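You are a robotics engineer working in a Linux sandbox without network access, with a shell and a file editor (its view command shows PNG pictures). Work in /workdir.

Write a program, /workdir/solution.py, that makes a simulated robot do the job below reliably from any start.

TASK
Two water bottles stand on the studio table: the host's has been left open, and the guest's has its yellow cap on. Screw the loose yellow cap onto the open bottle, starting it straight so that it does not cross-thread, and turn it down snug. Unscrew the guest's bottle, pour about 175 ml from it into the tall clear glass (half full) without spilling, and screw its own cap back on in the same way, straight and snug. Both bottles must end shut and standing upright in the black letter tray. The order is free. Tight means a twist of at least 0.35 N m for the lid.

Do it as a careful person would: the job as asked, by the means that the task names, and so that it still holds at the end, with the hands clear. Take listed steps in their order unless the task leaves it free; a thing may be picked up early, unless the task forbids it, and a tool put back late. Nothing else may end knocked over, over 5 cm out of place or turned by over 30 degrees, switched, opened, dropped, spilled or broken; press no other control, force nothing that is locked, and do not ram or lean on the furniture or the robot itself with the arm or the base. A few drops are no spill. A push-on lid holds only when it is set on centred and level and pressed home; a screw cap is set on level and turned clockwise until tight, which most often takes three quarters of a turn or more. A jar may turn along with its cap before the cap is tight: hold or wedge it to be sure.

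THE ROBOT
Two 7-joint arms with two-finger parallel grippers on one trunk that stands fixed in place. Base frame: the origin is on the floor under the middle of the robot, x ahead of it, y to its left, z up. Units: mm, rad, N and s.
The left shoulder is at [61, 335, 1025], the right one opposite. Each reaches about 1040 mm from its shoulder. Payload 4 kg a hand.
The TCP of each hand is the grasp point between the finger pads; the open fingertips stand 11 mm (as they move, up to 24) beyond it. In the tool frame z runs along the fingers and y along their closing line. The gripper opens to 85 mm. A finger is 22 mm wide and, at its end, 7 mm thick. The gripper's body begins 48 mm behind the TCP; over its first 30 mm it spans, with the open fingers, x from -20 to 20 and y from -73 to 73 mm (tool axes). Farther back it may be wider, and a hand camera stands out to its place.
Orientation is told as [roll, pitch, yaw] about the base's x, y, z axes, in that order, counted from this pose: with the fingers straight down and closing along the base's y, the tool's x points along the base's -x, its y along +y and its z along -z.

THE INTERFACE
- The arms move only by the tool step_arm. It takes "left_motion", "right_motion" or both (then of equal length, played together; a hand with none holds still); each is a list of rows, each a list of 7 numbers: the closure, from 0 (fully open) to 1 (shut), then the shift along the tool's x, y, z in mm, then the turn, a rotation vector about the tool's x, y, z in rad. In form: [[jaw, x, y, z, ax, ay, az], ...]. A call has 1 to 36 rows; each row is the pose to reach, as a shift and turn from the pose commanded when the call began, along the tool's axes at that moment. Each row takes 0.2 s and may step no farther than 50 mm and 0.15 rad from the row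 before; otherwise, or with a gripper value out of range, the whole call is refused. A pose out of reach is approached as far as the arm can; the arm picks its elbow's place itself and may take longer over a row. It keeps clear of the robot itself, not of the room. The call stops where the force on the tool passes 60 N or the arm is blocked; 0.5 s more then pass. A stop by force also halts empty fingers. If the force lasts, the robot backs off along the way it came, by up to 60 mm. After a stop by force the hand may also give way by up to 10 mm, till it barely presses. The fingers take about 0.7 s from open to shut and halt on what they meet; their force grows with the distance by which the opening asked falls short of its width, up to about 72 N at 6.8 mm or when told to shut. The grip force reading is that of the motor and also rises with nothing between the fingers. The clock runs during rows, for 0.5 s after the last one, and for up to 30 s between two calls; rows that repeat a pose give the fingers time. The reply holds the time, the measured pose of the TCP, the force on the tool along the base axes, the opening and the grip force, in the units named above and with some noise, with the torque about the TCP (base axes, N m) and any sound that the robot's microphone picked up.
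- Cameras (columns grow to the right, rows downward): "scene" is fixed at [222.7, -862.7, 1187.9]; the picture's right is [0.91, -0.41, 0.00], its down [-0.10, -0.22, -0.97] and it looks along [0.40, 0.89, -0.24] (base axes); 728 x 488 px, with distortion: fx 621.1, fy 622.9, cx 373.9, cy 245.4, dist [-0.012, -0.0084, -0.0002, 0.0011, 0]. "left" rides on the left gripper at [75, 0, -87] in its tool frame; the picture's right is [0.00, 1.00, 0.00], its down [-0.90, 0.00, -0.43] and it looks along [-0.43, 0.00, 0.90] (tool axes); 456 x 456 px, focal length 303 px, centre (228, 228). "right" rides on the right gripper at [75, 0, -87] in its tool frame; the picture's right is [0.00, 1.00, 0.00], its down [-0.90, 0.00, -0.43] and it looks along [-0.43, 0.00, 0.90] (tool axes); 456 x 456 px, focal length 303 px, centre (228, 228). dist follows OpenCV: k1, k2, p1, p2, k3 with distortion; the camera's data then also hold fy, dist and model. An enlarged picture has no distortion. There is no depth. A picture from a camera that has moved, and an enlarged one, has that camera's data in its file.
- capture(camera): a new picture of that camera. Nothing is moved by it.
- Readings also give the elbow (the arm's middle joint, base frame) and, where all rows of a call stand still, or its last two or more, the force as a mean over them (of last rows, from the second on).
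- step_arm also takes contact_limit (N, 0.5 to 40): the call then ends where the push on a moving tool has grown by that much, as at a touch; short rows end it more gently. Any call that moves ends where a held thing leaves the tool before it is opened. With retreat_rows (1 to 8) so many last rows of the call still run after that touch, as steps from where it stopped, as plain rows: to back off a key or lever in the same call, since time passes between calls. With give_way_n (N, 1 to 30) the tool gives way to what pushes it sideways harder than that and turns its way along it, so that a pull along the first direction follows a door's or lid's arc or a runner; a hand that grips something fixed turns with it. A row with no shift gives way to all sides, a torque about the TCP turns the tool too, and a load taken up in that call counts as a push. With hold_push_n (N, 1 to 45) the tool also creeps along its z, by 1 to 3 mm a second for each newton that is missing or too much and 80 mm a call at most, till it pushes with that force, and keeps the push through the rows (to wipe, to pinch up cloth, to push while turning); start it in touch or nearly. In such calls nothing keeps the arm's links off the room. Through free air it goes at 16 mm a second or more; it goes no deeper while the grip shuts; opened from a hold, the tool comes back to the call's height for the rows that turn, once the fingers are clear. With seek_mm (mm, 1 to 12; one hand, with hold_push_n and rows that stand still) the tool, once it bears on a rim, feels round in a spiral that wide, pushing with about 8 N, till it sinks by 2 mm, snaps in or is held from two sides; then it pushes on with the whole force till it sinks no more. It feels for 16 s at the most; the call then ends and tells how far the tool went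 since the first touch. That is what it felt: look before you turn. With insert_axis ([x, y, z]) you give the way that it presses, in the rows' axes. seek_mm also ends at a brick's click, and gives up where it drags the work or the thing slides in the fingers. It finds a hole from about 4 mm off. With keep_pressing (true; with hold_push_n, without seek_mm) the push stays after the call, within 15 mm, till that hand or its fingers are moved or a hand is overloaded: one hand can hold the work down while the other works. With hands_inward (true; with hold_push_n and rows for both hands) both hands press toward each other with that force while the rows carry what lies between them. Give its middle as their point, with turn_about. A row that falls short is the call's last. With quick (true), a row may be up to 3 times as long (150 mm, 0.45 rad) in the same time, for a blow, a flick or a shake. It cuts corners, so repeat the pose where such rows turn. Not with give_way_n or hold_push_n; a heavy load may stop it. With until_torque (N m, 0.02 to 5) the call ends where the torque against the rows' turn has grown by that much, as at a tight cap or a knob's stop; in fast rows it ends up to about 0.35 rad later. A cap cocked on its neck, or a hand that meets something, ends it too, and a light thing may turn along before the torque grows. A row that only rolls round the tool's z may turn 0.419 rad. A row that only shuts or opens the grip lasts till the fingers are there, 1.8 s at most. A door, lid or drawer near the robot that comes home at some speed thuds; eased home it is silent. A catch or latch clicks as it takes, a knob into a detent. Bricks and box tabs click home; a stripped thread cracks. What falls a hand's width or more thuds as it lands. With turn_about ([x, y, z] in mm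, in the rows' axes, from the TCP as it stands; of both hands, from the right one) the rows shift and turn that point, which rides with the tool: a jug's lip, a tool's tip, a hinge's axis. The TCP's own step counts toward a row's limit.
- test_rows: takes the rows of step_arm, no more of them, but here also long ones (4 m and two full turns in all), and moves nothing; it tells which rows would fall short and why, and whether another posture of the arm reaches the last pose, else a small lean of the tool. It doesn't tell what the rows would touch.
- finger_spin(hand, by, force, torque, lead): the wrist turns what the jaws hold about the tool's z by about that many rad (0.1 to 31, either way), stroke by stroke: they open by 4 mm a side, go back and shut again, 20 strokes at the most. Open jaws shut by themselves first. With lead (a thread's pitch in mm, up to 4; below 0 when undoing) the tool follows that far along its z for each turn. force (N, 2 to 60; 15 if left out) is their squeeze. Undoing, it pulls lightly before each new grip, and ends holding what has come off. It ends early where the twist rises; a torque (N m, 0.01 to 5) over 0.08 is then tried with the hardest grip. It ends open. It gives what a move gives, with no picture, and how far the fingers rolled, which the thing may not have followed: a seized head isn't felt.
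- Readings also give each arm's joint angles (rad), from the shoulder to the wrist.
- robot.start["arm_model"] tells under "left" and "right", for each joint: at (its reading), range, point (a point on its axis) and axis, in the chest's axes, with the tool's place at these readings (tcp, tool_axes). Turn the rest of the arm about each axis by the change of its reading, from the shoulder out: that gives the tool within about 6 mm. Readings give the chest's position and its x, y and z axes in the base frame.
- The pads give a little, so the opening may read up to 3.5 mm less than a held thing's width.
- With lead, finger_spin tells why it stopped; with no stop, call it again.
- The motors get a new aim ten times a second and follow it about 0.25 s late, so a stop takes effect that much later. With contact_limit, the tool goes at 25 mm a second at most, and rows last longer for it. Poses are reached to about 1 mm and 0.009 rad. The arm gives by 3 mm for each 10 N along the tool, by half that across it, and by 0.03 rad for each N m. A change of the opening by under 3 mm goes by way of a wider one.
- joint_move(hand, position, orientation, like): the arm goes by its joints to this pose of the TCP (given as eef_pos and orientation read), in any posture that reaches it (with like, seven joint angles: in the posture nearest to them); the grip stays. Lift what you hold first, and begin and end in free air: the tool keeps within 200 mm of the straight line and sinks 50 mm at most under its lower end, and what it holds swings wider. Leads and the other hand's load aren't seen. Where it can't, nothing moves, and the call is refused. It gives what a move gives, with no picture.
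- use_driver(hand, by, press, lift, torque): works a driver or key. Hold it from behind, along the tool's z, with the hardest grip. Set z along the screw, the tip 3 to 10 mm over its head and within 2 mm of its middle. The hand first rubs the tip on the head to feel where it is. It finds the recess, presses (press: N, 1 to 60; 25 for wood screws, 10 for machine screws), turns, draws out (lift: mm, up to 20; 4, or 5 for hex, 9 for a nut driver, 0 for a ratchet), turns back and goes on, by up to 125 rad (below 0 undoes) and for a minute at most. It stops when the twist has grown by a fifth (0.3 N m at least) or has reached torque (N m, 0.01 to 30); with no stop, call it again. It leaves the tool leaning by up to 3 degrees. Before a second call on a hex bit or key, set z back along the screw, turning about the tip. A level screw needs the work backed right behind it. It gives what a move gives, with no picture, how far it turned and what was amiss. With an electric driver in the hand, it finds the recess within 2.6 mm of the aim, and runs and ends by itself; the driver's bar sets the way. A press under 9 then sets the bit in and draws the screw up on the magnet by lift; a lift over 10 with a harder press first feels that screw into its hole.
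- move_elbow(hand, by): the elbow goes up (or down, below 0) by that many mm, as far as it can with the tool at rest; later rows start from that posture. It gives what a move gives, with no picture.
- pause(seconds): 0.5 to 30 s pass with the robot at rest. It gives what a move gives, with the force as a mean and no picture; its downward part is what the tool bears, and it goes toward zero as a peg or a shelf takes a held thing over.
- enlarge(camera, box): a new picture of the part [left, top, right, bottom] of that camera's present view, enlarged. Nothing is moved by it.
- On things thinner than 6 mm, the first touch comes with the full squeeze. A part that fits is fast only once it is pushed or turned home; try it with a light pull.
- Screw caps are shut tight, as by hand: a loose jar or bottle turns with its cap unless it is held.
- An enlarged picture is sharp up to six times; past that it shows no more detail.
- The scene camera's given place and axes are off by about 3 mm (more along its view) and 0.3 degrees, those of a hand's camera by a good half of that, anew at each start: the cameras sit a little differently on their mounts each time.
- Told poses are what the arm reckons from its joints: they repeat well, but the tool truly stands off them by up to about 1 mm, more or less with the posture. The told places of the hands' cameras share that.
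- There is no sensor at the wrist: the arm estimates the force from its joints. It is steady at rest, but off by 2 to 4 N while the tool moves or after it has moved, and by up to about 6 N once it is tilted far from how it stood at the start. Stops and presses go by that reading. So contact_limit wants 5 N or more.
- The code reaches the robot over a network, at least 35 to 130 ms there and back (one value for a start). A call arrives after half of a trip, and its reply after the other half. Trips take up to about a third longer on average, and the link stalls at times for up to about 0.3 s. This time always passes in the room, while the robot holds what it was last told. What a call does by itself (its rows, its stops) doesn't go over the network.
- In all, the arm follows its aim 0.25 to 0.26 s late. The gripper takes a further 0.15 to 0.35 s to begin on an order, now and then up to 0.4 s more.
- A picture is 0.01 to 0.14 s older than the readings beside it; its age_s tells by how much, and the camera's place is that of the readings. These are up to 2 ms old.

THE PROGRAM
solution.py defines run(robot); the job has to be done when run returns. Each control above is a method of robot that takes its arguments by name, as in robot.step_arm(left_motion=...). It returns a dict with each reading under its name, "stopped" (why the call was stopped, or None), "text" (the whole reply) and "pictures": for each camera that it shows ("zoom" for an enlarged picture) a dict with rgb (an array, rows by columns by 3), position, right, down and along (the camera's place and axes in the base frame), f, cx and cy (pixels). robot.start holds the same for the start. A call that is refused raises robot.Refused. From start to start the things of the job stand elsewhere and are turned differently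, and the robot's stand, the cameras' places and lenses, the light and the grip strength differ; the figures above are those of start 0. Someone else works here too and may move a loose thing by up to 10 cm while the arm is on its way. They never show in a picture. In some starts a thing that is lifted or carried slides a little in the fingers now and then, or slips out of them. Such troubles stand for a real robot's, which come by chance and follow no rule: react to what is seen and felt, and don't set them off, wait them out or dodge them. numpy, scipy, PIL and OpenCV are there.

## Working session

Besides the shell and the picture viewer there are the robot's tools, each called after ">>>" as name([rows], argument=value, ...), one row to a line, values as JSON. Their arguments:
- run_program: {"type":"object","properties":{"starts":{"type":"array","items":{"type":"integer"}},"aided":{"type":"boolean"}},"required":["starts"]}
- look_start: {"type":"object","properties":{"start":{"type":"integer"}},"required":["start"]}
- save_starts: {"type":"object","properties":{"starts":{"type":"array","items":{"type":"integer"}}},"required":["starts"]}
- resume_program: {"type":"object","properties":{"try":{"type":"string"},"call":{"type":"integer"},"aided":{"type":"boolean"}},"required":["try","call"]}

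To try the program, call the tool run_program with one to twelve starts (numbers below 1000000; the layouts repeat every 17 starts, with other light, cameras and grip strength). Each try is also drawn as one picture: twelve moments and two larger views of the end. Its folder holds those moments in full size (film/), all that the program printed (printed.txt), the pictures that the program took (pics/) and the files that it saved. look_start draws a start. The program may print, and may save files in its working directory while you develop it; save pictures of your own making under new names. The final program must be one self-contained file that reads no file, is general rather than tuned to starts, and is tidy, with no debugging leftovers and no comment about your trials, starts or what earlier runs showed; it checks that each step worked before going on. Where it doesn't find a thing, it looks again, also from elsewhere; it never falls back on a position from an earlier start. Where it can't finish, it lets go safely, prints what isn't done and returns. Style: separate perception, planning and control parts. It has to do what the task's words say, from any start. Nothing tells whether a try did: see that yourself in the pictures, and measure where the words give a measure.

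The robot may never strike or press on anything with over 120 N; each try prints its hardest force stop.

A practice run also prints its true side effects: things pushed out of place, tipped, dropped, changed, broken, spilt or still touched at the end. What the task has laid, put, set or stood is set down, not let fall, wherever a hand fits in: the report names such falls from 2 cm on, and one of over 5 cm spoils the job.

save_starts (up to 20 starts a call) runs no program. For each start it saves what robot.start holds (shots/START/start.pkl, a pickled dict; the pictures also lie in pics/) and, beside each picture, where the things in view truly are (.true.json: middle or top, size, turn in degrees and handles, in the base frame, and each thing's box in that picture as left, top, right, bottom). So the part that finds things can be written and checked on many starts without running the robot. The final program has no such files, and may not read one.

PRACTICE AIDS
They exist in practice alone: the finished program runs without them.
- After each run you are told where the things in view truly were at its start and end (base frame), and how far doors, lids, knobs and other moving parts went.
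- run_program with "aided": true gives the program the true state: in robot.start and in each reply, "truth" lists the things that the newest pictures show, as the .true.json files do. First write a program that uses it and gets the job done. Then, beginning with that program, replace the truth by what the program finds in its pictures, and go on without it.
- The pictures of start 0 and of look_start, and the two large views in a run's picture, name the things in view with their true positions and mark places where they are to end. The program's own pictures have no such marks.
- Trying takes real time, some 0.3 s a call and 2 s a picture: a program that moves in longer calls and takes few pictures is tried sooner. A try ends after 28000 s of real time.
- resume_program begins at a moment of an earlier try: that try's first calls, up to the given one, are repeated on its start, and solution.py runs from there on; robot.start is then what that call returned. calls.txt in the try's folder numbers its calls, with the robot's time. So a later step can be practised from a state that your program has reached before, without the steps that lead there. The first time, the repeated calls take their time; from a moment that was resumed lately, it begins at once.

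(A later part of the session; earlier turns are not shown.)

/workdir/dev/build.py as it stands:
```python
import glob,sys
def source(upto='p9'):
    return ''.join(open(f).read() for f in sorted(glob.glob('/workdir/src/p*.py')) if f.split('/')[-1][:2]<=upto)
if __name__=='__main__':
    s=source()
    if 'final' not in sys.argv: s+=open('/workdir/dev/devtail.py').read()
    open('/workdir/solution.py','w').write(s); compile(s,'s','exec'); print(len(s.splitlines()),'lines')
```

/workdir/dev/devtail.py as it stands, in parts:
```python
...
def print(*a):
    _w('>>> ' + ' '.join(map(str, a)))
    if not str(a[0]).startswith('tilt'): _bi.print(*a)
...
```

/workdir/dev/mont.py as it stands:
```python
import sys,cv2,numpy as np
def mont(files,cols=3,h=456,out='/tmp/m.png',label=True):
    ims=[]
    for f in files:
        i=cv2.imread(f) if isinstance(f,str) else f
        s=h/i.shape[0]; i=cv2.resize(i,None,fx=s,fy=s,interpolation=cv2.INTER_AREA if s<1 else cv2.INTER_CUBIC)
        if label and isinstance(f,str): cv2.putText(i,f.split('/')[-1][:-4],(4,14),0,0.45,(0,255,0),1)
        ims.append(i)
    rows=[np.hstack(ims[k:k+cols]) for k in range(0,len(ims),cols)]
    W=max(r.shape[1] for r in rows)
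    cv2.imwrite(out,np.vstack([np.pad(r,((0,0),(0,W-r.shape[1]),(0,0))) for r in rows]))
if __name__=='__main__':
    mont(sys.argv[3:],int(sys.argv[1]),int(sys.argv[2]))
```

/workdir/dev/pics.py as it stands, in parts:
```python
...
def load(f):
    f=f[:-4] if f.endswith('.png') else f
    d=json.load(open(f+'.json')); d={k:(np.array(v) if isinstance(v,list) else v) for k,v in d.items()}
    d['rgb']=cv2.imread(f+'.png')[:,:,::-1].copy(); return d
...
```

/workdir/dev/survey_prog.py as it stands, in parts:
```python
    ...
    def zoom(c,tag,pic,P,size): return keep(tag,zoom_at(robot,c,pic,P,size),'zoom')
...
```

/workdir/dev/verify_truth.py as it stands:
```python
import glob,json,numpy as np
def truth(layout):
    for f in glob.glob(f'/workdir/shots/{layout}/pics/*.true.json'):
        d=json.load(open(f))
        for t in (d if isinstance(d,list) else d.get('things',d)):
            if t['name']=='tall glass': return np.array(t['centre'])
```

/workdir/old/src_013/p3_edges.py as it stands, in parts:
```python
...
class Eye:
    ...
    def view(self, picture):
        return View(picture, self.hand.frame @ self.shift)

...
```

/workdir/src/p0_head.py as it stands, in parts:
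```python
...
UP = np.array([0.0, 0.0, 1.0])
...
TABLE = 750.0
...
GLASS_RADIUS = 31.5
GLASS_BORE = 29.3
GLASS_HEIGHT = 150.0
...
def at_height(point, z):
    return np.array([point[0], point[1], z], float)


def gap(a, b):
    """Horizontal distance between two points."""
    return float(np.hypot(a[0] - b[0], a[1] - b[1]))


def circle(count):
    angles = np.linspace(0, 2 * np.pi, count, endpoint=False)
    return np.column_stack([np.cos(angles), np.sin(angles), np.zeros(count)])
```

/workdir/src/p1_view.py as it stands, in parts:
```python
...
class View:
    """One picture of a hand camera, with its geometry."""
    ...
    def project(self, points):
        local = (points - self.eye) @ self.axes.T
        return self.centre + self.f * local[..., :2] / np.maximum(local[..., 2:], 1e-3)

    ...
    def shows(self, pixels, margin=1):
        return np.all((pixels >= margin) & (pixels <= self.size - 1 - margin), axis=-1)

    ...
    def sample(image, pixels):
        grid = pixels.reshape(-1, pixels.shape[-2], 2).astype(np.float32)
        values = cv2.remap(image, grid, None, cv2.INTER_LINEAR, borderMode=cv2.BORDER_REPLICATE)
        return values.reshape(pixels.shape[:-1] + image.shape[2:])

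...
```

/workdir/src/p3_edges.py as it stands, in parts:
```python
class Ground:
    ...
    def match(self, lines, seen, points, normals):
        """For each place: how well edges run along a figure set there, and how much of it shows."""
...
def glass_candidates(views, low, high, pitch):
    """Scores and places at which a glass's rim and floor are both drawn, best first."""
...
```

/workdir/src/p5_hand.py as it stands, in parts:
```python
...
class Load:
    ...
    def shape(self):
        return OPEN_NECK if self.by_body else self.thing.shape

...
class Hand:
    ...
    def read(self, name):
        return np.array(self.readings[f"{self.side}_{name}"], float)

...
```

>>> run_program(starts=[2005,301,302,303,304,305,306,307,308,309,310,311], aided=true)

```text
start 2005: the program ran to its end; ended at 108 s after 65 calls; force stops 0; side effects: none; picture: runs/023_start2005/film.png
truly, at the start (base frame, mm): water bottle middle [468.0, -305.0, 856.0], turned 91.0 degrees; letter tray middle [470.0, 0.0, 782.0], turned 0.0 degrees; water bottle middle [534.0, 218.0, 856.0], turned -2.0 degrees; tall glass middle [390.0, 465.0, 825.0], turned 97.0 degrees; lid middle [534.0, 218.0, 960.0], turned -2.0 degrees; host boom swivel middle [664.0, -187.0, 847.0], turned to -0.0 degrees (shut 0.0, open 40.0); lid middle [400.0, -270.0, 756.0], turned -90.0 degrees
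truly, at the end (base frame, mm): water bottle middle [468.0, -305.0, 856.0], turned 91.0 degrees; letter tray middle [470.0, 0.0, 782.0], turned 0.0 degrees; water bottle middle [534.0, 218.0, 856.0], turned -2.0 degrees; tall glass middle [390.0, 465.0, 825.0], turned 97.0 degrees; lid middle [534.0, 218.0, 960.0], turned -2.0 degrees; guest boom swivel middle [654.0, 171.0, 847.0], turned to -0.0 degrees (shut 0.0, open 40.0)
truly, parts that move: host boom swivel turns from 0 (shut) to 40 (open) degrees: -0 at the start, -0 to -0 on the way, -0 at the end; guest boom swivel turns from 0 (shut) to 40 (open) degrees: -0 at the start, -0 to -0 on the way, -0 at the end; guest boom arm turns from 0 (shut) to 45 (open) degrees: -0 at the start, -0 to -0 on the way, -0 at the end; host boom arm turns from 0 (shut) to 45 (open) degrees: -0 at the start, -0 to -0 on the way, -0 at the end; dial turns from 0 (shut) to 355 (open) degrees: 0 at the start, 0 to 0 on the way, 0 at the end

start 301: the program ran to its end; ended at 109 s after 66 calls; force stops 0; side effects: none; picture: runs/023_start301/film.png
truly, at the start (base frame, mm): water bottle middle [605.0, -293.0, 856.0], turned -30.0 degrees; letter tray middle [520.0, 0.0, 782.0], turned 0.0 degrees; water bottle middle [487.0, 261.0, 856.0], turned -134.0 degrees; tall glass middle [517.0, 515.0, 825.0], turned -51.0 degrees; lid middle [487.0, 261.0, 960.0], turned -134.0 degrees
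truly, at the end (base frame, mm): water bottle middle [605.0, -293.0, 856.0], turned -30.0 degrees; letter tray middle [520.0, 0.0, 782.0], turned 0.0 degrees; water bottle middle [487.0, 261.0, 856.0], turned -134.0 degrees; tall glass middle [517.0, 515.0, 825.0], turned -51.0 degrees; lid middle [487.0, 261.0, 960.0], turned -134.0 degrees; guest boom swivel middle [704.0, 171.0, 847.0], turned to -0.0 degrees (shut 0.0, open 40.0)
truly, parts that move: dial turns from 0 (shut) to 355 (open) degrees: 0 at the start, 0 to 0 on the way, 0 at the end; host boom swivel turns from 0 (shut) to 40 (open) degrees: -0 at the start, -0 to -0 on the way, -0 at the end; host boom arm turns from 0 (shut) to 45 (open) degrees: -0 at the start, -0 to -0 on the way, -0 at the end; guest boom swivel turns from 0 (shut) to 40 (open) degrees: -0 at the start, -0 to -0 on the way, -0 at the end; guest boom arm turns from 0 (shut) to 45 (open) degrees: -0 at the start, -0 to -0 on the way, -0 at the end

start 302: the program ran to its end; ended at 124 s after 66 calls; force stops 0; side effects: none; picture: runs/023_start302/film.png
truly, at the start (base frame, mm): water bottle middle [533.0, -377.0, 856.0], turned 102.0 degrees; letter tray middle [520.0, -100.0, 782.0], turned 0.0 degrees; water bottle middle [612.0, 142.0, 856.0], turned 81.0 degrees; tall glass middle [474.0, 277.0, 825.0], turned 75.0 degrees; lid middle [612.0, 142.0, 960.0], turned 81.0 degrees; guest boom swivel middle [704.0, 71.0, 847.0], turned to -0.0 degrees (shut 0.0, open 40.0)
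truly, at the end (base frame, mm): water bottle middle [533.0, -377.0, 856.0], turned 102.0 degrees; letter tray middle [520.0, -100.0, 782.0], turned 0.0 degrees; water bottle middle [612.0, 142.0, 856.0], turned 81.0 degrees; tall glass middle [474.0, 277.0, 825.0], turned 75.0 degrees; lid middle [612.0, 142.0, 960.0], turned 81.0 degrees; guest boom swivel middle [704.0, 71.0, 847.0], turned to -0.0 degrees (shut 0.0, open 40.0)
truly, parts that move: guest boom swivel turns from 0 (shut) to 40 (open) degrees: -0 at the start, -0 to -0 on the way, -0 at the end; dial turns from 0 (shut) to 355 (open) degrees: 0 at the start, 0 to 0 on the way, 0 at the end; guest boom arm turns from 0 (shut) to 45 (open) degrees: -0 at the start, -0 to -0 on the way, -0 at the end; host boom swivel turns from 0 (shut) to 40 (open) degrees: -0 at the start, -0 to -0 on the way, -0 at the end; host boom arm turns from 0 (shut) to 45 (open) degrees: -0 at the start, -0 to -0 on the way, -0 at the end

start 303: the program ran to its end; ended at 117 s after 65 calls; force stops 0; side effects: none; picture: runs/023_start303/film.png
truly, at the start (base frame, mm): water bottle middle [597.0, -369.0, 856.0], turned -9.0 degrees; letter tray middle [498.0, -112.0, 782.0], turned 13.0 degrees; water bottle middle [506.0, 152.0, 856.0], turned -91.0 degrees; tall glass middle [459.0, 442.0, 825.0], turned 129.0 degrees; lid middle [506.0, 152.0, 960.0], turned -91.0 degrees
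truly, at the end (base frame, mm): water bottle middle [597.0, -369.0, 856.0], turned -9.0 degrees; letter tray middle [498.0, -112.0, 782.0], turned 13.0 degrees; water bottle middle [506.0, 152.0, 856.0], turned -91.0 degrees; tall glass middle [459.0, 442.0, 825.0], turned 129.0 degrees; lid middle [506.0, 152.0, 960.0], turned -91.0 degrees; guest boom swivel middle [704.0, 71.0, 847.0], turned to -0.0 degrees (shut 0.0, open 40.0)
truly, parts that move: dial turns from 0 (shut) to 355 (open) degrees: 0 at the start, 0 to 0 on the way, 0 at the end; guest boom swivel turns from 0 (shut) to 40 (open) degrees: -0 at the start, -0 to -0 on the way, -0 at the end; host boom swivel turns from 0 (shut) to 40 (open) degrees: -0 at the start, -0 to -0 on the way, -0 at the end; guest boom arm turns from 0 (shut) to 45 (open) degrees: -0 at the start, -0 to -0 on the way, -0 at the end; host boom arm turns from 0 (shut) to 45 (open) degrees: -0 at the start, -0 to -0 on the way, -0 at the end

start 304: the program ran to its end; ended at 118 s after 69 calls; force stops 0; side effects: none; picture: runs/023_start304/film.png
truly, at the start (base frame, mm): water bottle middle [637.0, -324.0, 856.0], turned -5.0 degrees; letter tray middle [570.0, -50.0, 782.0], turned 0.0 degrees; water bottle middle [562.0, 214.0, 856.0], turned -102.0 degrees; tall glass middle [573.0, 421.0, 825.0], turned -126.0 degrees; lid middle [562.0, 214.0, 960.0], turned -103.0 degrees; guest boom swivel middle [754.0, 121.0, 847.0], turned to -0.0 degrees (shut 0.0, open 40.0)
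truly, at the end (base frame, mm): water bottle middle [637.0, -324.0, 856.0], turned -5.0 degrees; letter tray middle [570.0, -50.0, 782.0], turned 0.0 degrees; water bottle middle [562.0, 214.0, 856.0], turned -102.0 degrees; tall glass middle [573.0, 421.0, 825.0], turned -126.0 degrees; lid middle [562.0, 214.0, 960.0], turned -103.0 degrees; guest boom swivel middle [754.0, 121.0, 847.0], turned to -0.0 degrees (shut 0.0, open 40.0)
truly, parts that move: guest boom swivel turns from 0 (shut) to 40 (open) degrees: -0 at the start, -0 to -0 on the way, -0 at the end; dial turns from 0 (shut) to 355 (open) degrees: 0 at the start, 0 to 0 on the way, 0 at the end; host boom swivel turns from 0 (shut) to 40 (open) degrees: -0 at the start, -0 to -0 on the way, -0 at the end; guest boom arm turns from 0 (shut) to 45 (open) degrees: -0 at the start, -0 to -0 on the way, -0 at the end; host boom arm turns from 0 (shut) to 45 (open) degrees: -0 at the start, -0 to -0 on the way, -0 at the end

start 305: the program ran to its end; ended at 108 s after 65 calls; force stops 0; side effects: none; picture: runs/023_start305/film.png
truly, at the start (base frame, mm): water bottle middle [468.0, -305.0, 856.0], turned 91.0 degrees; letter tray middle [470.0, 0.0, 782.0], turned 0.0 degrees; water bottle middle [534.0, 218.0, 856.0], turned -2.0 degrees; tall glass middle [390.0, 465.0, 825.0], turned 97.0 degrees; lid middle [534.0, 218.0, 960.0], turned -2.0 degrees; guest boom swivel middle [654.0, 171.0, 847.0], turned to -0.0 degrees (shut 0.0, open 40.0); host boom swivel middle [664.0, -187.0, 847.0], turned to -0.0 degrees (shut 0.0, open 40.0); lid middle [400.0, -270.0, 756.0], turned -90.0 degrees
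truly, at the end (base frame, mm): water bottle middle [468.0, -305.0, 856.0], turned 91.0 degrees; letter tray middle [470.0, 0.0, 782.0], turned 0.0 degrees; water bottle middle [534.0, 218.0, 856.0], turned -2.0 degrees; tall glass middle [390.0, 465.0, 825.0], turned 97.0 degrees; lid middle [534.0, 218.0, 960.0], turned -2.0 degrees; guest boom swivel middle [654.0, 171.0, 847.0], turned to -0.0 degrees (shut 0.0, open 40.0)
truly, parts that move: guest boom swivel turns from 0 (shut) to 40 (open) degrees: -0 at the start, -0 to -0 on the way, -0 at the end; host boom swivel turns from 0 (shut) to 40 (open) degrees: -0 at the start, -0 to -0 on the way, -0 at the end; host boom arm turns from 0 (shut) to 45 (open) degrees: -0 at the start, -0 to -0 on the way, -0 at the end; dial turns from 0 (shut) to 355 (open) degrees: 0 at the start, 0 to 0 on the way, 0 at the end; guest boom arm turns from 0 (shut) to 45 (open) degrees: -0 at the start, -0 to -0 on the way, -0 at the end

start 306: the program ran to its end; ended at 100 s after 67 calls; force stops 0; side effects: none; picture: runs/023_start306/film.png
truly, at the start (base frame, mm): water bottle middle [648.0, -359.0, 856.0], turned 139.0 degrees; letter tray middle [570.0, -50.0, 782.0], turned 0.0 degrees; water bottle middle [537.0, 204.0, 856.0], turned -65.0 degrees; tall glass middle [626.0, 311.0, 825.0], turned 60.0 degrees; lid middle [537.0, 204.0, 960.0], turned -65.0 degrees; lid middle [500.0, -320.0, 756.0], turned -90.0 degrees; guest boom swivel middle [754.0, 121.0, 847.0], turned to -0.0 degrees (shut 0.0, open 40.0)
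truly, at the end (base frame, mm): water bottle middle [648.0, -359.0, 856.0], turned 139.0 degrees; letter tray middle [570.0, -50.0, 782.0], turned 0.0 degrees; water bottle middle [537.0, 204.0, 856.0], turned -65.0 degrees; tall glass middle [626.0, 311.0, 825.0], turned 60.0 degrees; lid middle [537.0, 204.0, 960.0], turned -65.0 degrees; guest boom swivel middle [754.0, 121.0, 847.0], turned to -0.0 degrees (shut 0.0, open 40.0)
truly, parts that move: guest boom swivel turns from 0 (shut) to 40 (open) degrees: -0 at the start, -0 to -0 on the way, -0 at the end; dial turns from 0 (shut) to 355 (open) degrees: 0 at the start, 0 to 0 on the way, 0 at the end; guest boom arm turns from 0 (shut) to 45 (open) degrees: -0 at the start, -0 to -0 on the way, -0 at the end; host boom swivel turns from 0 (shut) to 40 (open) degrees: -0 at the start, -0 to -0 on the way, -0 at the end; host boom arm turns from 0 (shut) to 45 (open) degrees: -0 at the start, -0 to -0 on the way, -0 at the end

start 307: the program ran to its end; ended at 89 s after 65 calls; force stops 0; side effects: none; picture: runs/023_start307/film.png
truly, at the start (base frame, mm): water bottle middle [633.0, -353.0, 856.0], turned 131.0 degrees; letter tray middle [570.0, -50.0, 782.0], turned 0.0 degrees; water bottle middle [510.0, 241.0, 856.0], turned 0.0 degrees; tall glass middle [585.0, 425.0, 825.0], turned 38.0 degrees; lid middle [510.0, 241.0, 960.0], turned 0.0 degrees; guest boom swivel middle [754.0, 121.0, 847.0], turned to -0.0 degrees (shut 0.0, open 40.0)
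truly, at the end (base frame, mm): water bottle middle [633.0, -353.0, 856.0], turned 131.0 degrees; letter tray middle [570.0, -50.0, 782.0], turned 0.0 degrees; water bottle middle [510.0, 241.0, 856.0], turned 0.0 degrees; tall glass middle [585.0, 425.0, 825.0], turned 38.0 degrees; lid middle [510.0, 241.0, 960.0], turned 0.0 degrees; guest boom swivel middle [754.0, 121.0, 847.0], turned to -0.0 degrees (shut 0.0, open 40.0)
truly, parts that move: guest boom swivel turns from 0 (shut) to 40 (open) degrees: -0 at the start, -0 to -0 on the way, -0 at the end; dial turns from 0 (shut) to 355 (open) degrees: 0 at the start, 0 to 0 on the way, 0 at the end; guest boom arm turns from 0 (shut) to 45 (open) degrees: -0 at the start, -0 to -0 on the way, -0 at the end; host boom swivel turns from 0 (shut) to 40 (open) degrees: -0 at the start, -0 to -0 on the way, -0 at the end; host boom arm turns from 0 (shut) to 45 (open) degrees: -0 at the start, -0 to -0 on the way, -0 at the end

start 308: the program ran to its end; ended at 102 s after 64 calls; force stops 0; side effects: none; picture: runs/023_start308/film.png
truly, at the start (base frame, mm): water bottle middle [580.0, -311.0, 856.0], turned 90.0 degrees; letter tray middle [520.0, 0.0, 782.0], turned 0.0 degrees; water bottle middle [630.0, 230.0, 856.0], turned -129.0 degrees; tall glass middle [626.0, 401.0, 825.0], turned 6.0 degrees; lid middle [630.0, 230.0, 960.0], turned -129.0 degrees; lid middle [450.0, -270.0, 756.0], turned -90.0 degrees; guest boom swivel middle [704.0, 171.0, 847.0], turned to -0.0 degrees (shut 0.0, open 40.0); host boom swivel middle [714.0, -187.0, 847.0], turned to -0.0 degrees (shut 0.0, open 40.0)
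truly, at the end (base frame, mm): water bottle middle [580.0, -311.0, 856.0], turned 90.0 degrees; letter tray middle [520.0, 0.0, 782.0], turned 0.0 degrees; water bottle middle [630.0, 230.0, 856.0], turned -129.0 degrees; tall glass middle [626.0, 401.0, 825.0], turned 6.0 degrees; lid middle [630.0, 230.0, 960.0], turned -129.0 degrees; guest boom swivel middle [704.0, 171.0, 847.0], turned to -0.0 degrees (shut 0.0, open 40.0)
truly, parts that move: guest boom swivel turns from 0 (shut) to 40 (open) degrees: -0 at the start, -0 to -0 on the way, -0 at the end; host boom swivel turns from 0 (shut) to 40 (open) degrees: -0 at the start, -0 to -0 on the way, -0 at the end; dial turns from 0 (shut) to 355 (open) degrees: 0 at the start, 0 to 0 on the way, 0 at the end; host boom arm turns from 0 (shut) to 45 (open) degrees: -0 at the start, -0 to -0 on the way, -0 at the end; guest boom arm turns from 0 (shut) to 45 (open) degrees: -0 at the start, -0 to -0 on the way, -0 at the end

start 309: the program ran to its end; ended at 107 s after 67 calls; force stops 0; side effects: none; picture: runs/023_start309/film.png
truly, at the start (base frame, mm): water bottle middle [584.0, -368.0, 856.0], turned 15.0 degrees; letter tray middle [570.0, -50.0, 782.0], turned 0.0 degrees; water bottle middle [657.0, 201.0, 856.0], turned 175.0 degrees; tall glass middle [452.0, 237.0, 825.0], turned -3.0 degrees; lid middle [657.0, 201.0, 960.0], turned 175.0 degrees
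truly, at the end (base frame, mm): water bottle middle [584.0, -368.0, 856.0], turned 15.0 degrees; letter tray middle [570.0, -50.0, 782.0], turned 0.0 degrees; water bottle middle [657.0, 201.0, 856.0], turned 175.0 degrees; tall glass middle [452.0, 237.0, 825.0], turned -3.0 degrees; lid middle [657.0, 201.0, 960.0], turned 175.0 degrees; guest boom swivel middle [754.0, 121.0, 847.0], turned to -0.0 degrees (shut 0.0, open 40.0)
truly, parts that move: guest boom swivel turns from 0 (shut) to 40 (open) degrees: -0 at the start, -0 to -0 on the way, -0 at the end; guest boom arm turns from 0 (shut) to 45 (open) degrees: -0 at the start, -0 to -0 on the way, -0 at the end; host boom swivel turns from 0 (shut) to 40 (open) degrees: -0 at the start, -0 to -0 on the way, -0 at the end; host boom arm turns from 0 (shut) to 45 (open) degrees: -0 at the start, -0 to -0 on the way, -0 at the end

start 310: the program ran to its end; ended at 111 s after 65 calls; force stops 0; side effects: none; picture: runs/023_start310/film.png
truly, at the start (base frame, mm): water bottle middle [603.0, -262.0, 856.0], turned 63.0 degrees; letter tray middle [570.0, 0.0, 782.0], turned 0.0 degrees; water bottle middle [536.0, 241.0, 856.0], turned 132.0 degrees; tall glass middle [678.0, 453.0, 825.0], turned 158.0 degrees; lid middle [536.0, 241.0, 960.0], turned 132.0 degrees; lid middle [500.0, -270.0, 756.0], turned -90.0 degrees; host boom swivel middle [764.0, -187.0, 847.0], turned to -0.0 degrees (shut 0.0, open 40.0)
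truly, at the end (base frame, mm): water bottle middle [603.0, -262.0, 856.0], turned 63.0 degrees; letter tray middle [570.0, 0.0, 782.0], turned 0.0 degrees; water bottle middle [536.0, 241.0, 856.0], turned 132.0 degrees; tall glass middle [678.0, 453.0, 825.0], turned 158.0 degrees; lid middle [536.0, 241.0, 960.0], turned 132.0 degrees; guest boom swivel middle [754.0, 171.0, 847.0], turned to -0.0 degrees (shut 0.0, open 40.0)
truly, parts that move: host boom swivel turns from 0 (shut) to 40 (open) degrees: -0 at the start, -0 to -0 on the way, -0 at the end; dial turns from 0 (shut) to 355 (open) degrees: 0 at the start, 0 to 0 on the way, 0 at the end; guest boom swivel turns from 0 (shut) to 40 (open) degrees: -0 at the start, -0 to -0 on the way, -0 at the end; host boom arm turns from 0 (shut) to 45 (open) degrees: -0 at the start, -0 to -0 on the way, -0 at the end; guest boom arm turns from 0 (shut) to 45 (open) degrees: -0 at the start, -0 to -0 on the way, -0 at the end

start 311: the program ran to its end; ended at 116 s after 79 calls; force stops 0; side effects: none; picture: runs/023_start311/film.png
truly, at the start (base frame, mm): water bottle middle [499.0, -348.0, 856.0], turned 90.0 degrees; letter tray middle [470.0, -50.0, 782.0], turned 0.0 degrees; water bottle middle [431.0, 191.0, 856.0], turned -111.0 degrees; tall glass middle [491.0, 319.0, 825.0], turned -110.0 degrees; lid middle [431.0, 191.0, 960.0], turned -111.0 degrees; lid middle [400.0, -320.0, 756.0], turned -90.0 degrees; host boom swivel middle [664.0, -237.0, 847.0], turned to -0.0 degrees (shut 0.0, open 40.0)
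truly, at the end (base frame, mm): water bottle middle [499.0, -348.0, 856.0], turned 90.0 degrees; letter tray middle [470.0, -50.0, 782.0], turned 0.0 degrees; water bottle middle [431.0, 191.0, 856.0], turned -111.0 degrees; tall glass middle [491.0, 319.0, 825.0], turned -110.0 degrees; lid middle [431.0, 191.0, 960.0], turned -111.0 degrees; guest boom swivel middle [654.0, 121.0, 847.0], turned to -0.0 degrees (shut 0.0, open 40.0)
truly, parts that move: host boom swivel turns from 0 (shut) to 40 (open) degrees: -0 at the start, -0 to -0 on the way, -0 at the end; guest boom swivel turns from 0 (shut) to 40 (open) degrees: -0 at the start, -0 to -0 on the way, -0 at the end; dial turns from 0 (shut) to 355 (open) degrees: 0 at the start, 0 to 0 on the way, 0 at the end; guest boom arm turns from 0 (shut) to 45 (open) degrees: -0 at the start, -0 to -0 on the way, -0 at the end; host boom arm turns from 0 (shut) to 45 (open) degrees: -0 at the start, -0 to -0 on the way, -0 at the end
```

```bash
cd /workdir/runs; for d in 023_*; do echo $d; grep -E "^RES" $d/log.txt | sed 's/([-0-9,]*)//g'; grep -E "^IDX" $d/log.txt | sed 's/([-0-9,]*)//g' | tr '\n' ' '; echo; done
```

```text
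023_start2005
RES  0.22 0.19 0.25 |  0.22 0.17 0.27 |  0.21 -1.00 0.21 |  0.21 0.21 0.20 |  0.21 0.19 0.21 |  0.20 0.24 0.26 | * 0.20 0.63 0.60 |  0.19 -1.00 0.22 |  0.19 0.28 0.28 |  0.19 0.29 0.21
IDX2  0.29 |  0.23 |  0.23 | * 0.23 IDX3  0.29 |  0.25 |  0.23 |  0.23 IDX4  0.30 |  0.29 | * 0.24 |  0.23 IDX5  0.30 |  0.29 |  0.23 |  0.23 
023_start301
RES * 0.40 0.75 0.70 |  0.23 -1.00 0.25 |  0.22 0.18 0.21 |  0.22 0.17 0.34 |  0.20 -1.00 0.28 |  0.18 0.26 0.31 |  0.18 0.25 0.25 |  0.17 0.30 0.17 |  0.17 -1.00 0.12 |  0.16 -1.00 0.16
IDX2 * 0.53 |  0.21 |  0.21 |  0.19 IDX3 * 0.46 |  0.21 |  0.21 |  0.21 IDX4 * 0.42 |  0.26 |  0.21 |  0.21 IDX5 * 0.42 |  0.26 |  0.21 |  0.19 
023_start302
RES * 0.36 0.65 0.68 |  0.27 -1.00 0.20 |  0.24 0.22 0.17 |  0.23 -1.00 0.24 |  0.22 0.24 0.23 |  0.22 0.38 0.52 |  0.22 -1.00 0.28 |  0.19 0.16 0.16 |  0.18 0.33 0.53 |  0.18 0.16 0.11
IDX2 * 0.40 |  0.27 |  0.23 |  0.22 IDX3 * 0.42 |  0.27 |  0.22 |  0.21 IDX4 * 0.41 |  0.22 |  0.21 |  0.20 IDX5 * 0.38 |  0.21 |  0.19 |  0.19 
023_start303
RES * 0.32 0.67 0.67 |  0.24 0.20 0.18 |  0.23 -1.00 0.22 |  0.22 -1.00 0.30 |  0.21 -1.00 0.21 |  0.20 0.36 0.53 |  0.19 0.18 0.28 |  0.18 0.33 0.59 |  0.17 -1.00 0.15 |  0.17 0.11 0.17
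IDX2 * 0.42 |  0.25 |  0.22 |  0.20 IDX3 * 0.36 |  0.25 |  0.20 |  0.19 IDX4 * 0.34 |  0.20 |  0.20 |  0.19 IDX5 * 0.32 |  0.19 |  0.19 |  0.18 
023_start304
RES * 0.44 0.73 0.70 |  0.21 -1.00 0.15 |  0.21 0.22 0.32 |  0.20 0.31 0.27 |  0.20 -1.00 0.13 |  0.19 -1.00 0.20 |  0.19 -1.00 0.09 |  0.18 0.15 0.27 |  0.18 0.22 0.15 |  0.18 0.17 0.18
IDX2 * 0.47 |  0.22 |  0.20 |  0.20 IDX3 * 0.43 |  0.26 |  0.22 |  0.20 IDX4 * 0.46 |  0.23 |  0.22 |  0.20 IDX5 * 0.44 |  0.23 |  0.22 |  0.18 
023_start305
RES  0.23 -1.00 0.21 |  0.22 -1.00 0.24 | * 0.21 0.61 0.57 |  0.21 0.20 0.24 |  0.21 0.19 0.21 |  0.21 0.23 0.24 |  0.20 0.17 0.23 |  0.19 0.27 0.26 |  0.19 0.20 0.17 |  0.19 -1.00 0.17
IDX2  0.28 | * 0.24 |  0.23 |  0.23 IDX3  0.28 | * 0.25 |  0.23 |  0.23 IDX4  0.28 |  0.26 | * 0.25 |  0.22 IDX5  0.28 |  0.26 |  0.23 | * 0.22 
023_start306
RES * 0.26 0.55 0.60 |  0.22 0.20 0.31 |  0.21 0.06 0.28 |  0.21 -1.00 0.16 |  0.20 0.30 0.29 |  0.19 0.16 0.18 |  0.18 -1.00 0.12 |  0.18 -1.00 0.23 |  0.18 0.20 0.25 |  0.17 0.29 0.27
IDX2 * 0.29 |  0.23 |  0.22 |  0.21 IDX3 * 0.30 |  0.30 |  0.23 |  0.22 IDX4 * 0.31 |  0.25 |  0.24 |  0.21 IDX5 * 0.33 |  0.25 |  0.23 |  0.19 
023_start307
RES * 0.37 0.75 0.59 |  0.23 0.20 0.29 |  0.22 -1.00 0.21 |  0.21 0.17 0.20 |  0.20 0.30 0.27 |  0.20 -1.00 0.15 |  0.20 -1.00 0.18 |  0.19 0.21 0.21 |  0.18 0.21 0.23 |  0.17 0.30 0.22
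IDX2 * 0.39 |  0.24 |  0.22 |  0.22 IDX3 * 0.36 |  0.28 |  0.24 |  0.22 IDX4 * 0.39 |  0.24 |  0.24 |  0.20 IDX5 * 0.36 |  0.24 |  0.24 |  0.20 
023_start308
RES * 0.44 0.71 0.72 |  0.27 -1.00 0.25 |  0.25 0.18 0.26 |  0.22 0.25 0.22 |  0.21 -1.00 0.23 |  0.19 0.28 0.25 |  0.18 0.30 0.33 |  0.18 0.15 0.17 |  0.18 -1.00 -2.00 |  0.17 -1.00 0.18
IDX2 * 0.54 |  0.23 |  0.22 |  0.22 IDX3 * 0.49 |  0.23 |  0.22 |  0.22 IDX4 * 0.51 |  0.27 |  0.23 |  0.22 IDX5 * 0.50 |  0.27 |  0.22 |  0.20 
023_start309
RES * 0.36 0.60 0.55 |  0.21 0.21 0.31 |  0.21 -1.00 0.16 |  0.20 -1.00 0.21 |  0.20 0.23 0.31 |  0.19 0.23 0.26 |  0.18 0.17 0.28 |  0.17 -1.00 0.11 |  0.17 0.31 0.28 |  0.16 -1.00 -2.00
IDX2 * 0.32 |  0.23 |  0.21 |  0.20 IDX3 * 0.35 |  0.29 |  0.23 |  0.20 IDX4 * 0.30 |  0.25 |  0.23 |  0.19 IDX5 * 0.31 |  0.25 |  0.23 |  0.18 
023_start310
RES * 0.35 0.60 0.64 |  0.26 -1.00 0.20 |  0.23 0.19 0.27 |  0.22 -1.00 0.20 |  0.20 -1.00 0.21 |  0.19 0.17 0.24 |  0.19 0.28 0.23 |  0.19 -1.00 -2.00 |  0.18 -1.00 0.07 |  0.18 -1.00 0.23
IDX2 * 0.51 |  0.25 |  0.23 |  0.21 IDX3 * 0.50 |  0.25 |  0.23 |  0.21 IDX4 * 0.50 |  0.25 |  0.24 |  0.23 IDX5 * 0.50 |  0.23 |  0.23 |  0.23 
023_start311
RES * 0.33 0.62 0.69 |  0.23 0.20 0.23 |  0.21 0.23 0.24 |  0.21 0.16 0.21 |  0.20 -1.00 0.29 |  0.20 0.29 0.30 |  0.20 -1.00 -2.00 |  0.19 -1.00 0.13 |  0.19 0.20 0.25 |  0.18 -1.00 0.11
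IDX2 * 0.41 |  0.23 |  0.23 |  0.23 IDX3 * 0.45 |  0.35 |  0.23 |  0.23 IDX4 * 0.40 |  0.31 |  0.24 |  0.23 IDX5 * 0.35 |  0.31 |  0.24 |  0.21 
```

```bash
cd /workdir/runs; grep -E "^RES" 023_start302/log.txt 023_start303/log.txt 023_start301/log.txt 023_start2005/log.txt; ls 023_start303/pics/*zoom.png | tail -18 | tr '\n' ' '; cd ../dev; python3 mont.py 6 300 $(ls ../runs/023_start303/pics/*zoom.png | tail -16) $(ls ../runs/023_start303/pics/*left.png | tail -4 | head -2)
```

```text
023_start302/log.txt:RES *(474,279) 0.36 0.65 0.68 | (741,-10) 0.27 -1.00 0.20 | (644,369) 0.24 0.22 0.17 | (732,-74) 0.23 -1.00 0.24 | (640,93) 0.22 0.24 0.23 | (501,636) 0.22 0.38 0.52 | (741,-148) 0.22 -1.00 0.28 | (402,352) 0.19 0.16 0.16 | (526,693) 0.18 0.33 0.53 | (286,387) 0.18 0.16 0.11
023_start303/log.txt:RES *(456,441) 0.32 0.67 0.67 | (642,368) 0.24 0.20 0.18 | (730,-76) 0.23 -1.00 0.22 | (735,-146) 0.22 -1.00 0.30 | (740,-14) 0.21 -1.00 0.21 | (500,636) 0.20 0.36 0.53 | (714,70) 0.19 0.18 0.28 | (526,690) 0.18 0.33 0.59 | (634,-57) 0.17 -1.00 0.15 | (638,76) 0.17 0.11 0.17
023_start301/log.txt:RES *(522,514) 0.40 0.75 0.70 | (741,-88) 0.23 -1.00 0.25 | (753,128) 0.22 0.18 0.21 | (738,68) 0.22 0.17 0.34 | (740,-28) 0.20 -1.00 0.28 | (738,292) 0.18 0.26 0.31 | (752,226) 0.18 0.25 0.25 | (645,612) 0.17 0.30 0.17 | (246,-81) 0.17 -1.00 0.12 | (458,-202) 0.16 -1.00 0.16
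023_start2005/log.txt:RES (792,248) 0.22 0.19 0.25 | (687,57) 0.22 0.17 0.27 | (690,-86) 0.21 -1.00 0.21 | (600,327) 0.21 0.21 0.20 | (704,132) 0.21 0.19 0.21 | (702,226) 0.20 0.24 0.26 | *(386,468) 0.20 0.63 0.60 | (710,-144) 0.19 -1.00 0.22 | (662,298) 0.19 0.28 0.28 | (693,294) 0.19 0.29 0.21
023_start303/pics/016_zoom.png 023_start303/pics/017_zoom.png 023_start303/pics/026_zoom.png 023_start303/pics/027_zoom.png 023_start303/pics/028_zoom.png 023_start303/pics/029_zoom.png 023_start303/pics/030_zoom.png 023_start303/pics/031_zoom.png 023_start303/pics/035_zoom.png 023_start303/pics/038_zoom.png 023_start303/pics/042_zoom.png 023_start303/pics/045_zoom.png 023_start303/pics/049_zoom.png 023_start303/pics/053_zoom.png 023_start303/pics/057_zoom.png 023_start303/pics/061_zoom.png 023_start303/pics/065_zoom.png 023_start303/pics/068_zoom.png 
```

View /tmp/m.png

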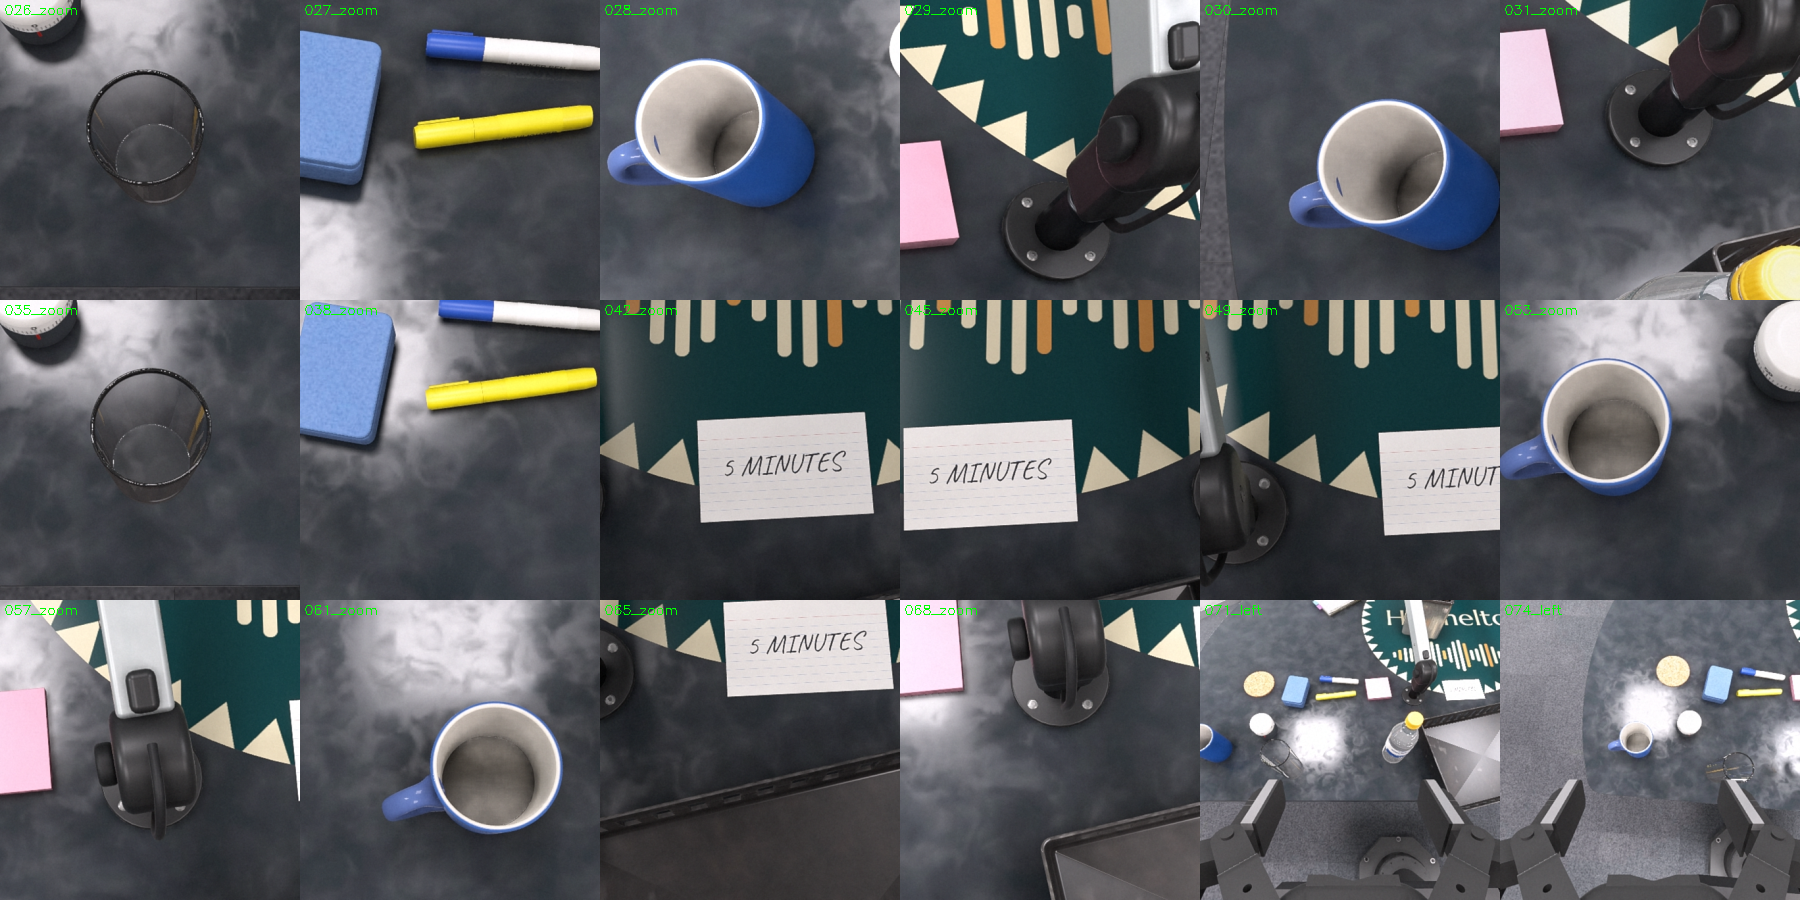

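```bash
cd /workdir/runs; python3 - <<'EOF'
import glob,re,collections
S=collections.defaultdict(list)
for f in sorted(glob.glob('0[12]*/log.txt')):
    if f.startswith('023'): continue
    L=open(f).read().split('\n')
    for i,l in enumerate(L):
        if l.strip().startswith('glass_candidates') and 'enlarge' in L[i-1]:
            who=L[i-1].split()[1]
            k='look_into' if 'look_into' in who else 'watch' if 'watch' in who else 'fill' if 'fill' in who else who
            S[k].append((float(l.split()[1][:4]),f.split('/')[0]))
for k,v in S.items():
    v.sort(); print(k,len(v),v[:14],'median',v[len(v)//2][0])
EOF
```

```text
survey/pick_glass/measure_glass/close 7 [(0.56, '011_start3'), (0.56, '012_start3'), (0.57, '010_start3'), (0.65, '011_start1'), (0.65, '012_start1'), (0.66, '010_start1'), (0.74, '012_start2')] median 0.65
serve_guest/hold_in_tray/find_glass/measure_glass/close 6 [(0.55, '012_start3'), (0.57, '012_start3'), (0.66, '012_start1'), (0.68, '012_start1'), (0.73, '012_start2'), (0.74, '012_start2')] median 0.68
watch 58 [(0.2, '017_start13'), (0.25, '017_start13'), (0.37, '018_start10'), (0.37, '019_start13'), (0.58, '014_start13'), (0.58, '017_start13'), (0.58, '019_start2'), (0.59, '015_start121'), (0.59, '015_start123'), (0.59, '018_start2'), (0.59, '021_start1016'), (0.6, '017_start13'), (0.6, '017_start2'), (0.6, '018_start13')] median 0.66
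serve_guest/pour/close 1 [(0.61, '012_start1')] median 0.61
look_into 261 [(0.13, '017_start12'), (0.47, '013_start3'), (0.48, '013_start3'), (0.48, '013_start3'), (0.49, '013_start3'), (0.54, '018_start6'), (0.56, '014_start3'), (0.56, '019_start13'), (0.56, '019_start13'), (0.57, '013_start3'), (0.57, '013_start3'), (0.57, '013_start3'), (0.57, '014_start3'), (0.58, '014_start3')] median 0.67
fill 34 [(0.34, '018_start10'), (0.56, '015_start123'), (0.57, '015_start121'), (0.58, '014_start7'), (0.59, '017_start12'), (0.6, '018_start12'), (0.6, '021_start1015'), (0.6, '021_start1017'), (0.6, '021_start1019'), (0.61, '013_start3'), (0.61, '013_start4'), (0.61, '014_start3'), (0.61, '015_start111'), (0.61, '015_start113')] median 0.62
```

```bash
cd /workdir/dev; cat pics.py; cat > t_g7.py <<'EOF'
import build,pics,glob,sys,json,re
exec(build.source('p6'))
def opacity(view, foot):
    inside, outside = (view.sample(view.tone, view.project(foot + GLASS_HEIGHT * UP + r * circle(60))) for r in (GLASS_BORE - 5, GLASS_RADIUS + 5))
    return float(np.median(np.abs(inside - outside)))
import collections
S=collections.defaultdict(list)
for f in sorted(glob.glob('/workdir/runs/0[12]*/log.txt')):
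    d=f.rsplit('/',1)[0]
    if '/023' in d: continue
    L=open(f).read().split('\n')
    for i,l in enumerate(L):
        if l.strip().startswith('glass_candidates') and 'enlarge' in L[i-1]:
            n,who=L[i-1].split()[:2]
            k='look_into' if 'look_into' in who else 'watch' if 'watch' in who else 'fill' if 'fill' in who else None
            m=re.match(r'\s*glass_candidates ([0-9.]+)\[(-?\d+) (-?\d+)\]',l)
            if k and m and float(m[1])>0.45:
                try: v=View(pics.load(f'{d}/pics/{int(n):03d}_zoom'))
                except Exception as e: continue
                S[k].append((round(opacity(v,np.array([float(m[2]),float(m[3]),TABLE])),2),d.split('/')[-1]+':'+n))
for k,v in S.items():
    v.sort(reverse=True); print(k,len(v),v[:6],'median',v[len(v)//2][0])
for d in ('302','303'):
    for f in sorted(glob.glob(f'/workdir/runs/023_start{d}/pics/*zoom.png'))[-16:]:
        v=View(pics.load(f))
        for p in ([501,636],[526,692]):
            p=np.array([*p,TABLE]); 
            if v.shows(v.project(p+GLASS_HEIGHT*UP),50):
                s,ft=glass_candidates([v],p[:2]-12,p[:2]+12,0.8)[0]
                print(f[-12:],p,round(s,2),round(opacity(v,ft),2))
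EOF
python3 t_g7.py
```

```text
import json,cv2,numpy as np
def load(f):
    f=f[:-4] if f.endswith('.png') else f
    d=json.load(open(f+'.json')); d={k:(np.array(v) if isinstance(v,list) else v) for k,v in d.items()}
    d['rgb']=cv2.imread(f+'.png')[:,:,::-1].copy(); return d
def proj(pic,P):
    d=np.array(P,float)-pic['position']; z=d@pic['along']
    return np.stack([pic['cx']+pic['f']*(d@pic['right'])/z,pic['cy']+pic.get('fy',pic['f'])*(d@pic['down'])/z],-1)
def circ(c,r,n=72):
    a=np.linspace(0,2*np.pi,n,endpoint=False); return np.array(c,float)+r*np.stack([np.cos(a),np.sin(a),0*a],1)
def big(pic,s): return cv2.resize(pic['rgb'][:,:,::-1],None,fx=s,fy=s,interpolation=cv2.INTER_CUBIC)
def dots(im,pic,P,s,col=(0,0,255),r=1):
    for u,v in proj(pic,P)*s: cv2.circle(im,(int(u),int(v)),r,col,-1)
def unwrap(pic,c,half=45,z0=-10,z1=230,s=4,front=None):
    """picture resampled on the vertical plane through c facing the camera (or on the front of a cylinder)"""
    c=np.array(c,float); d=pic['position']-c; d[2]=0; d/=np.linalg.norm(d); e=np.array([-d[1],d[0],0])
    X,Z=np.meshgrid(np.arange(-half,half,1/s),np.arange(z1,z0,-1/s))
    P=c+X[...,None]*e+Z[...,None]*np.array([0,0,1.])
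    if front: P=P+np.sign(front)*np.sqrt(np.maximum(front**2-X**2,0))[...,None]*d
    uv=proj(pic,P).astype(np.float32)-0.5
    im=cv2.remap(pic['rgb'][:,:,::-1].copy(),uv[...,0],uv[...,1],cv2.INTER_CUBIC)
    return im
def ruler(im,half,z0,z1,s):
    for z in range(0,z1,10):
        y=int((z1-z)*s); cv2.line(im,(0,y),(14,y),(0,255,0),1); cv2.putText(im,str(z),(16,y+4),0,0.35,(0,255,0),1)
        for x in range(-30,31,10): cv2.circle(im,(int((x+half)*s),y),1,(0,0,255),-1)
    return im
watch 21 [(0.14, '015_start123:175'), (0.04, '018_start1:234'), (0.0, '021_start1019:176'), (0.0, '021_start1018:176'), (0.0, '021_start1017:178'), (0.0, '021_start1015:177')] median 0.0
fill 7 [(0.41, '015_start121:205'), (0.01, '015_start119:181'), (0.0, '018_start13:254'), (0.0, '017_start12:207'), (0.0, '015_start118:185'), (0.0, '013_start4:251')] median 0.0
look_into 32 [(0.33, '017_start10:213'), (0.23, '019_start14:243'), (0.2, '015_start119:134'), (0.19, '014_start5:147'), (0.16, '017_start1:312'), (0.13, '015_start118:138')] median 0.0
029_zoom.png [501. 636. 750.] 0.38 0.68
031_zoom.png [501. 636. 750.] 0.31 0.68
031_zoom.png [526. 692. 750.] 0.33 0.09
054_zoom.png [501. 636. 750.] 0.51 0.29
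054_zoom.png [526. 692. 750.] 0.47 0.3
066_zoom.png [501. 636. 750.] 0.52 0.69
066_zoom.png [526. 692. 750.] 0.54 0.47
028_zoom.png [501. 636. 750.] 0.36 0.67
030_zoom.png [501. 636. 750.] 0.29 0.68
030_zoom.png [526. 692. 750.] 0.32 0.08
053_zoom.png [501. 636. 750.] 0.53 0.34
053_zoom.png [526. 692. 750.] 0.45 0.28
061_zoom.png [501. 636. 750.] 0.53 0.72
061_zoom.png [526. 692. 750.] 0.57 0.48
```

```bash
cd /workdir/dev; cat > t_g8.py <<'EOF'
import build,pics,glob,sys,json,re
exec(build.source('p6'))
from verify_truth import truth
from multiprocessing import Pool
def opacity(view, foot):
    inside, outside = (view.sample(np.log(view.rgb+20), view.project(foot + GLASS_HEIGHT * UP + r * circle(60))) for r in (GLASS_BORE - 9, GLASS_RADIUS + 9))
    return float(np.median(np.abs(inside - outside).max(1)))
def one(d):
    s=int(d.split('start')[1]); g=at_height(truth(s%17),TABLE); out=[]
    for f in sorted(glob.glob(f'{d}/pics/*zoom.json')):
        j=json.load(open(f)); 
        eye=np.array(j['position'])
        for name,p in (('glass',g),('mug',np.array([501,636,TABLE])),('mug',np.array([526,692,TABLE]))):
            if name=='mug' and d[-3:] not in ('302','303'): continue
            loc=np.array([j['right'],j['down'],j['along']])@(p+75*UP-eye)
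            px=np.array([j['cx'],j['cy']])+j['f']*loc[:2]/loc[2]
            if loc[2]>0 and np.abs(px-px.mean()*0-np.array([1,1])*0).max()<1e9:
                if not (100<j['f']/loc[2]*190<1100): continue
                im=cv2.imread(f[:-5]+'.png') if (0<px).all() and (px<900).all() else None
                if im is None or np.abs(px-np.array(im.shape[1::-1])/2).max()>0.2*im.shape[0] or abs(j['f']/loc[2]*190/im.shape[0]-1)>0.2: continue
                v=View(pics.load(f[:-5]))
                sc,ft=glass_candidates([v],p[:2]-12,p[:2]+12,0.8)[0]
                out.append((name,'L' if eye[1]>100 else 'R',round(gap(eye,p)),round(sc,2),round(opacity(v,ft),2),f[14:-10]))
    return out
if __name__=='__main__':
    R=sum(Pool(8).map(one,sorted(glob.glob('/workdir/runs/02[0-3]_*'))),[])
    for name in ('glass','mug'):
        for h in 'LR':
            r=[x for x in R if x[:2]==(name,h)]
            print(name,h,len(r))
            print('  low score',sorted(r,key=lambda x:x[3])[:5])
            print('  high opac',sorted(r,key=lambda x:-x[4])[:5] if name=='glass' else [x[2:5] for x in r])
EOF
nproc; time python3 t_g8.py
```

```text
2
glass L 114
  low score [('glass', 'L', 63, 0.51, 0.12, '022_start2009/pics/160'), ('glass', 'L', 63, 0.54, 0.13, '022_start2009/pics/132'), ('glass', 'L', 64, 0.55, 0.13, '022_start2009/pics/024'), ('glass', 'L', 269, 0.55, 0.16, '023_start306/pics/024'), ('glass', 'L', 63, 0.56, 0.13, '023_start309/pics/033')]
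  high opac [('glass', 'L', 64, 0.74, 0.48, '022_start2007/pics/155'), ('glass', 'L', 299, 0.59, 0.48, '023_start310/pics/024'), ('glass', 'L', 64, 0.75, 0.47, '022_start2007/pics/127'), ('glass', 'L', 64, 0.75, 0.46, '022_start2007/pics/024'), ('glass', 'L', 246, 0.71, 0.37, '023_start308/pics/024')]
glass R 151
  low score [('glass', 'R', 579, 0.24, 0.36, '021_start1020/pics/256'), ('glass', 'R', 574, 0.26, 0.33, '022_start2006/pics/219'), ('glass', 'R', 698, 0.28, 0.47, '020_start1004/pics/247'), ('glass', 'R', 579, 0.29, 0.37, '020_start1003/pics/218'), ('glass', 'R', 618, 0.3, 0.66, '020_start1013/pics/221')]
  high opac [('glass', 'R', 618, 0.68, 0.74, '020_start1013/pics/208'), ('glass', 'R', 618, 0.68, 0.72, '020_start1013/pics/212'), ('glass', 'R', 618, 0.37, 0.72, '020_start1013/pics/226'), ('glass', 'R', 618, 0.36, 0.68, '020_start1013/pics/232'), ('glass', 'R', 618, 0.3, 0.66, '020_start1013/pics/221')]
mug L 8
  low score [('mug', 'L', 309, 0.32, 0.13, '023_start303/pics/030'), ('mug', 'L', 308, 0.33, 0.12, '023_start302/pics/031'), ('mug', 'L', 248, 0.36, 0.82, '023_start303/pics/028'), ('mug', 'L', 246, 0.38, 0.81, '023_start302/pics/029'), ('mug', 'L', 63, 0.51, 0.42, '023_start302/pics/054')]
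  high opac [(246, 0.38, 0.81), (308, 0.33, 0.12), (63, 0.51, 0.42), (62, 0.54, 0.46), (248, 0.36, 0.82), (309, 0.32, 0.13), (65, 0.53, 0.43), (63, 0.57, 0.47)]
mug R 0
  low score []
  high opac []
real	0m8.068s
user	0m13.809s
sys	0m1.211s
```

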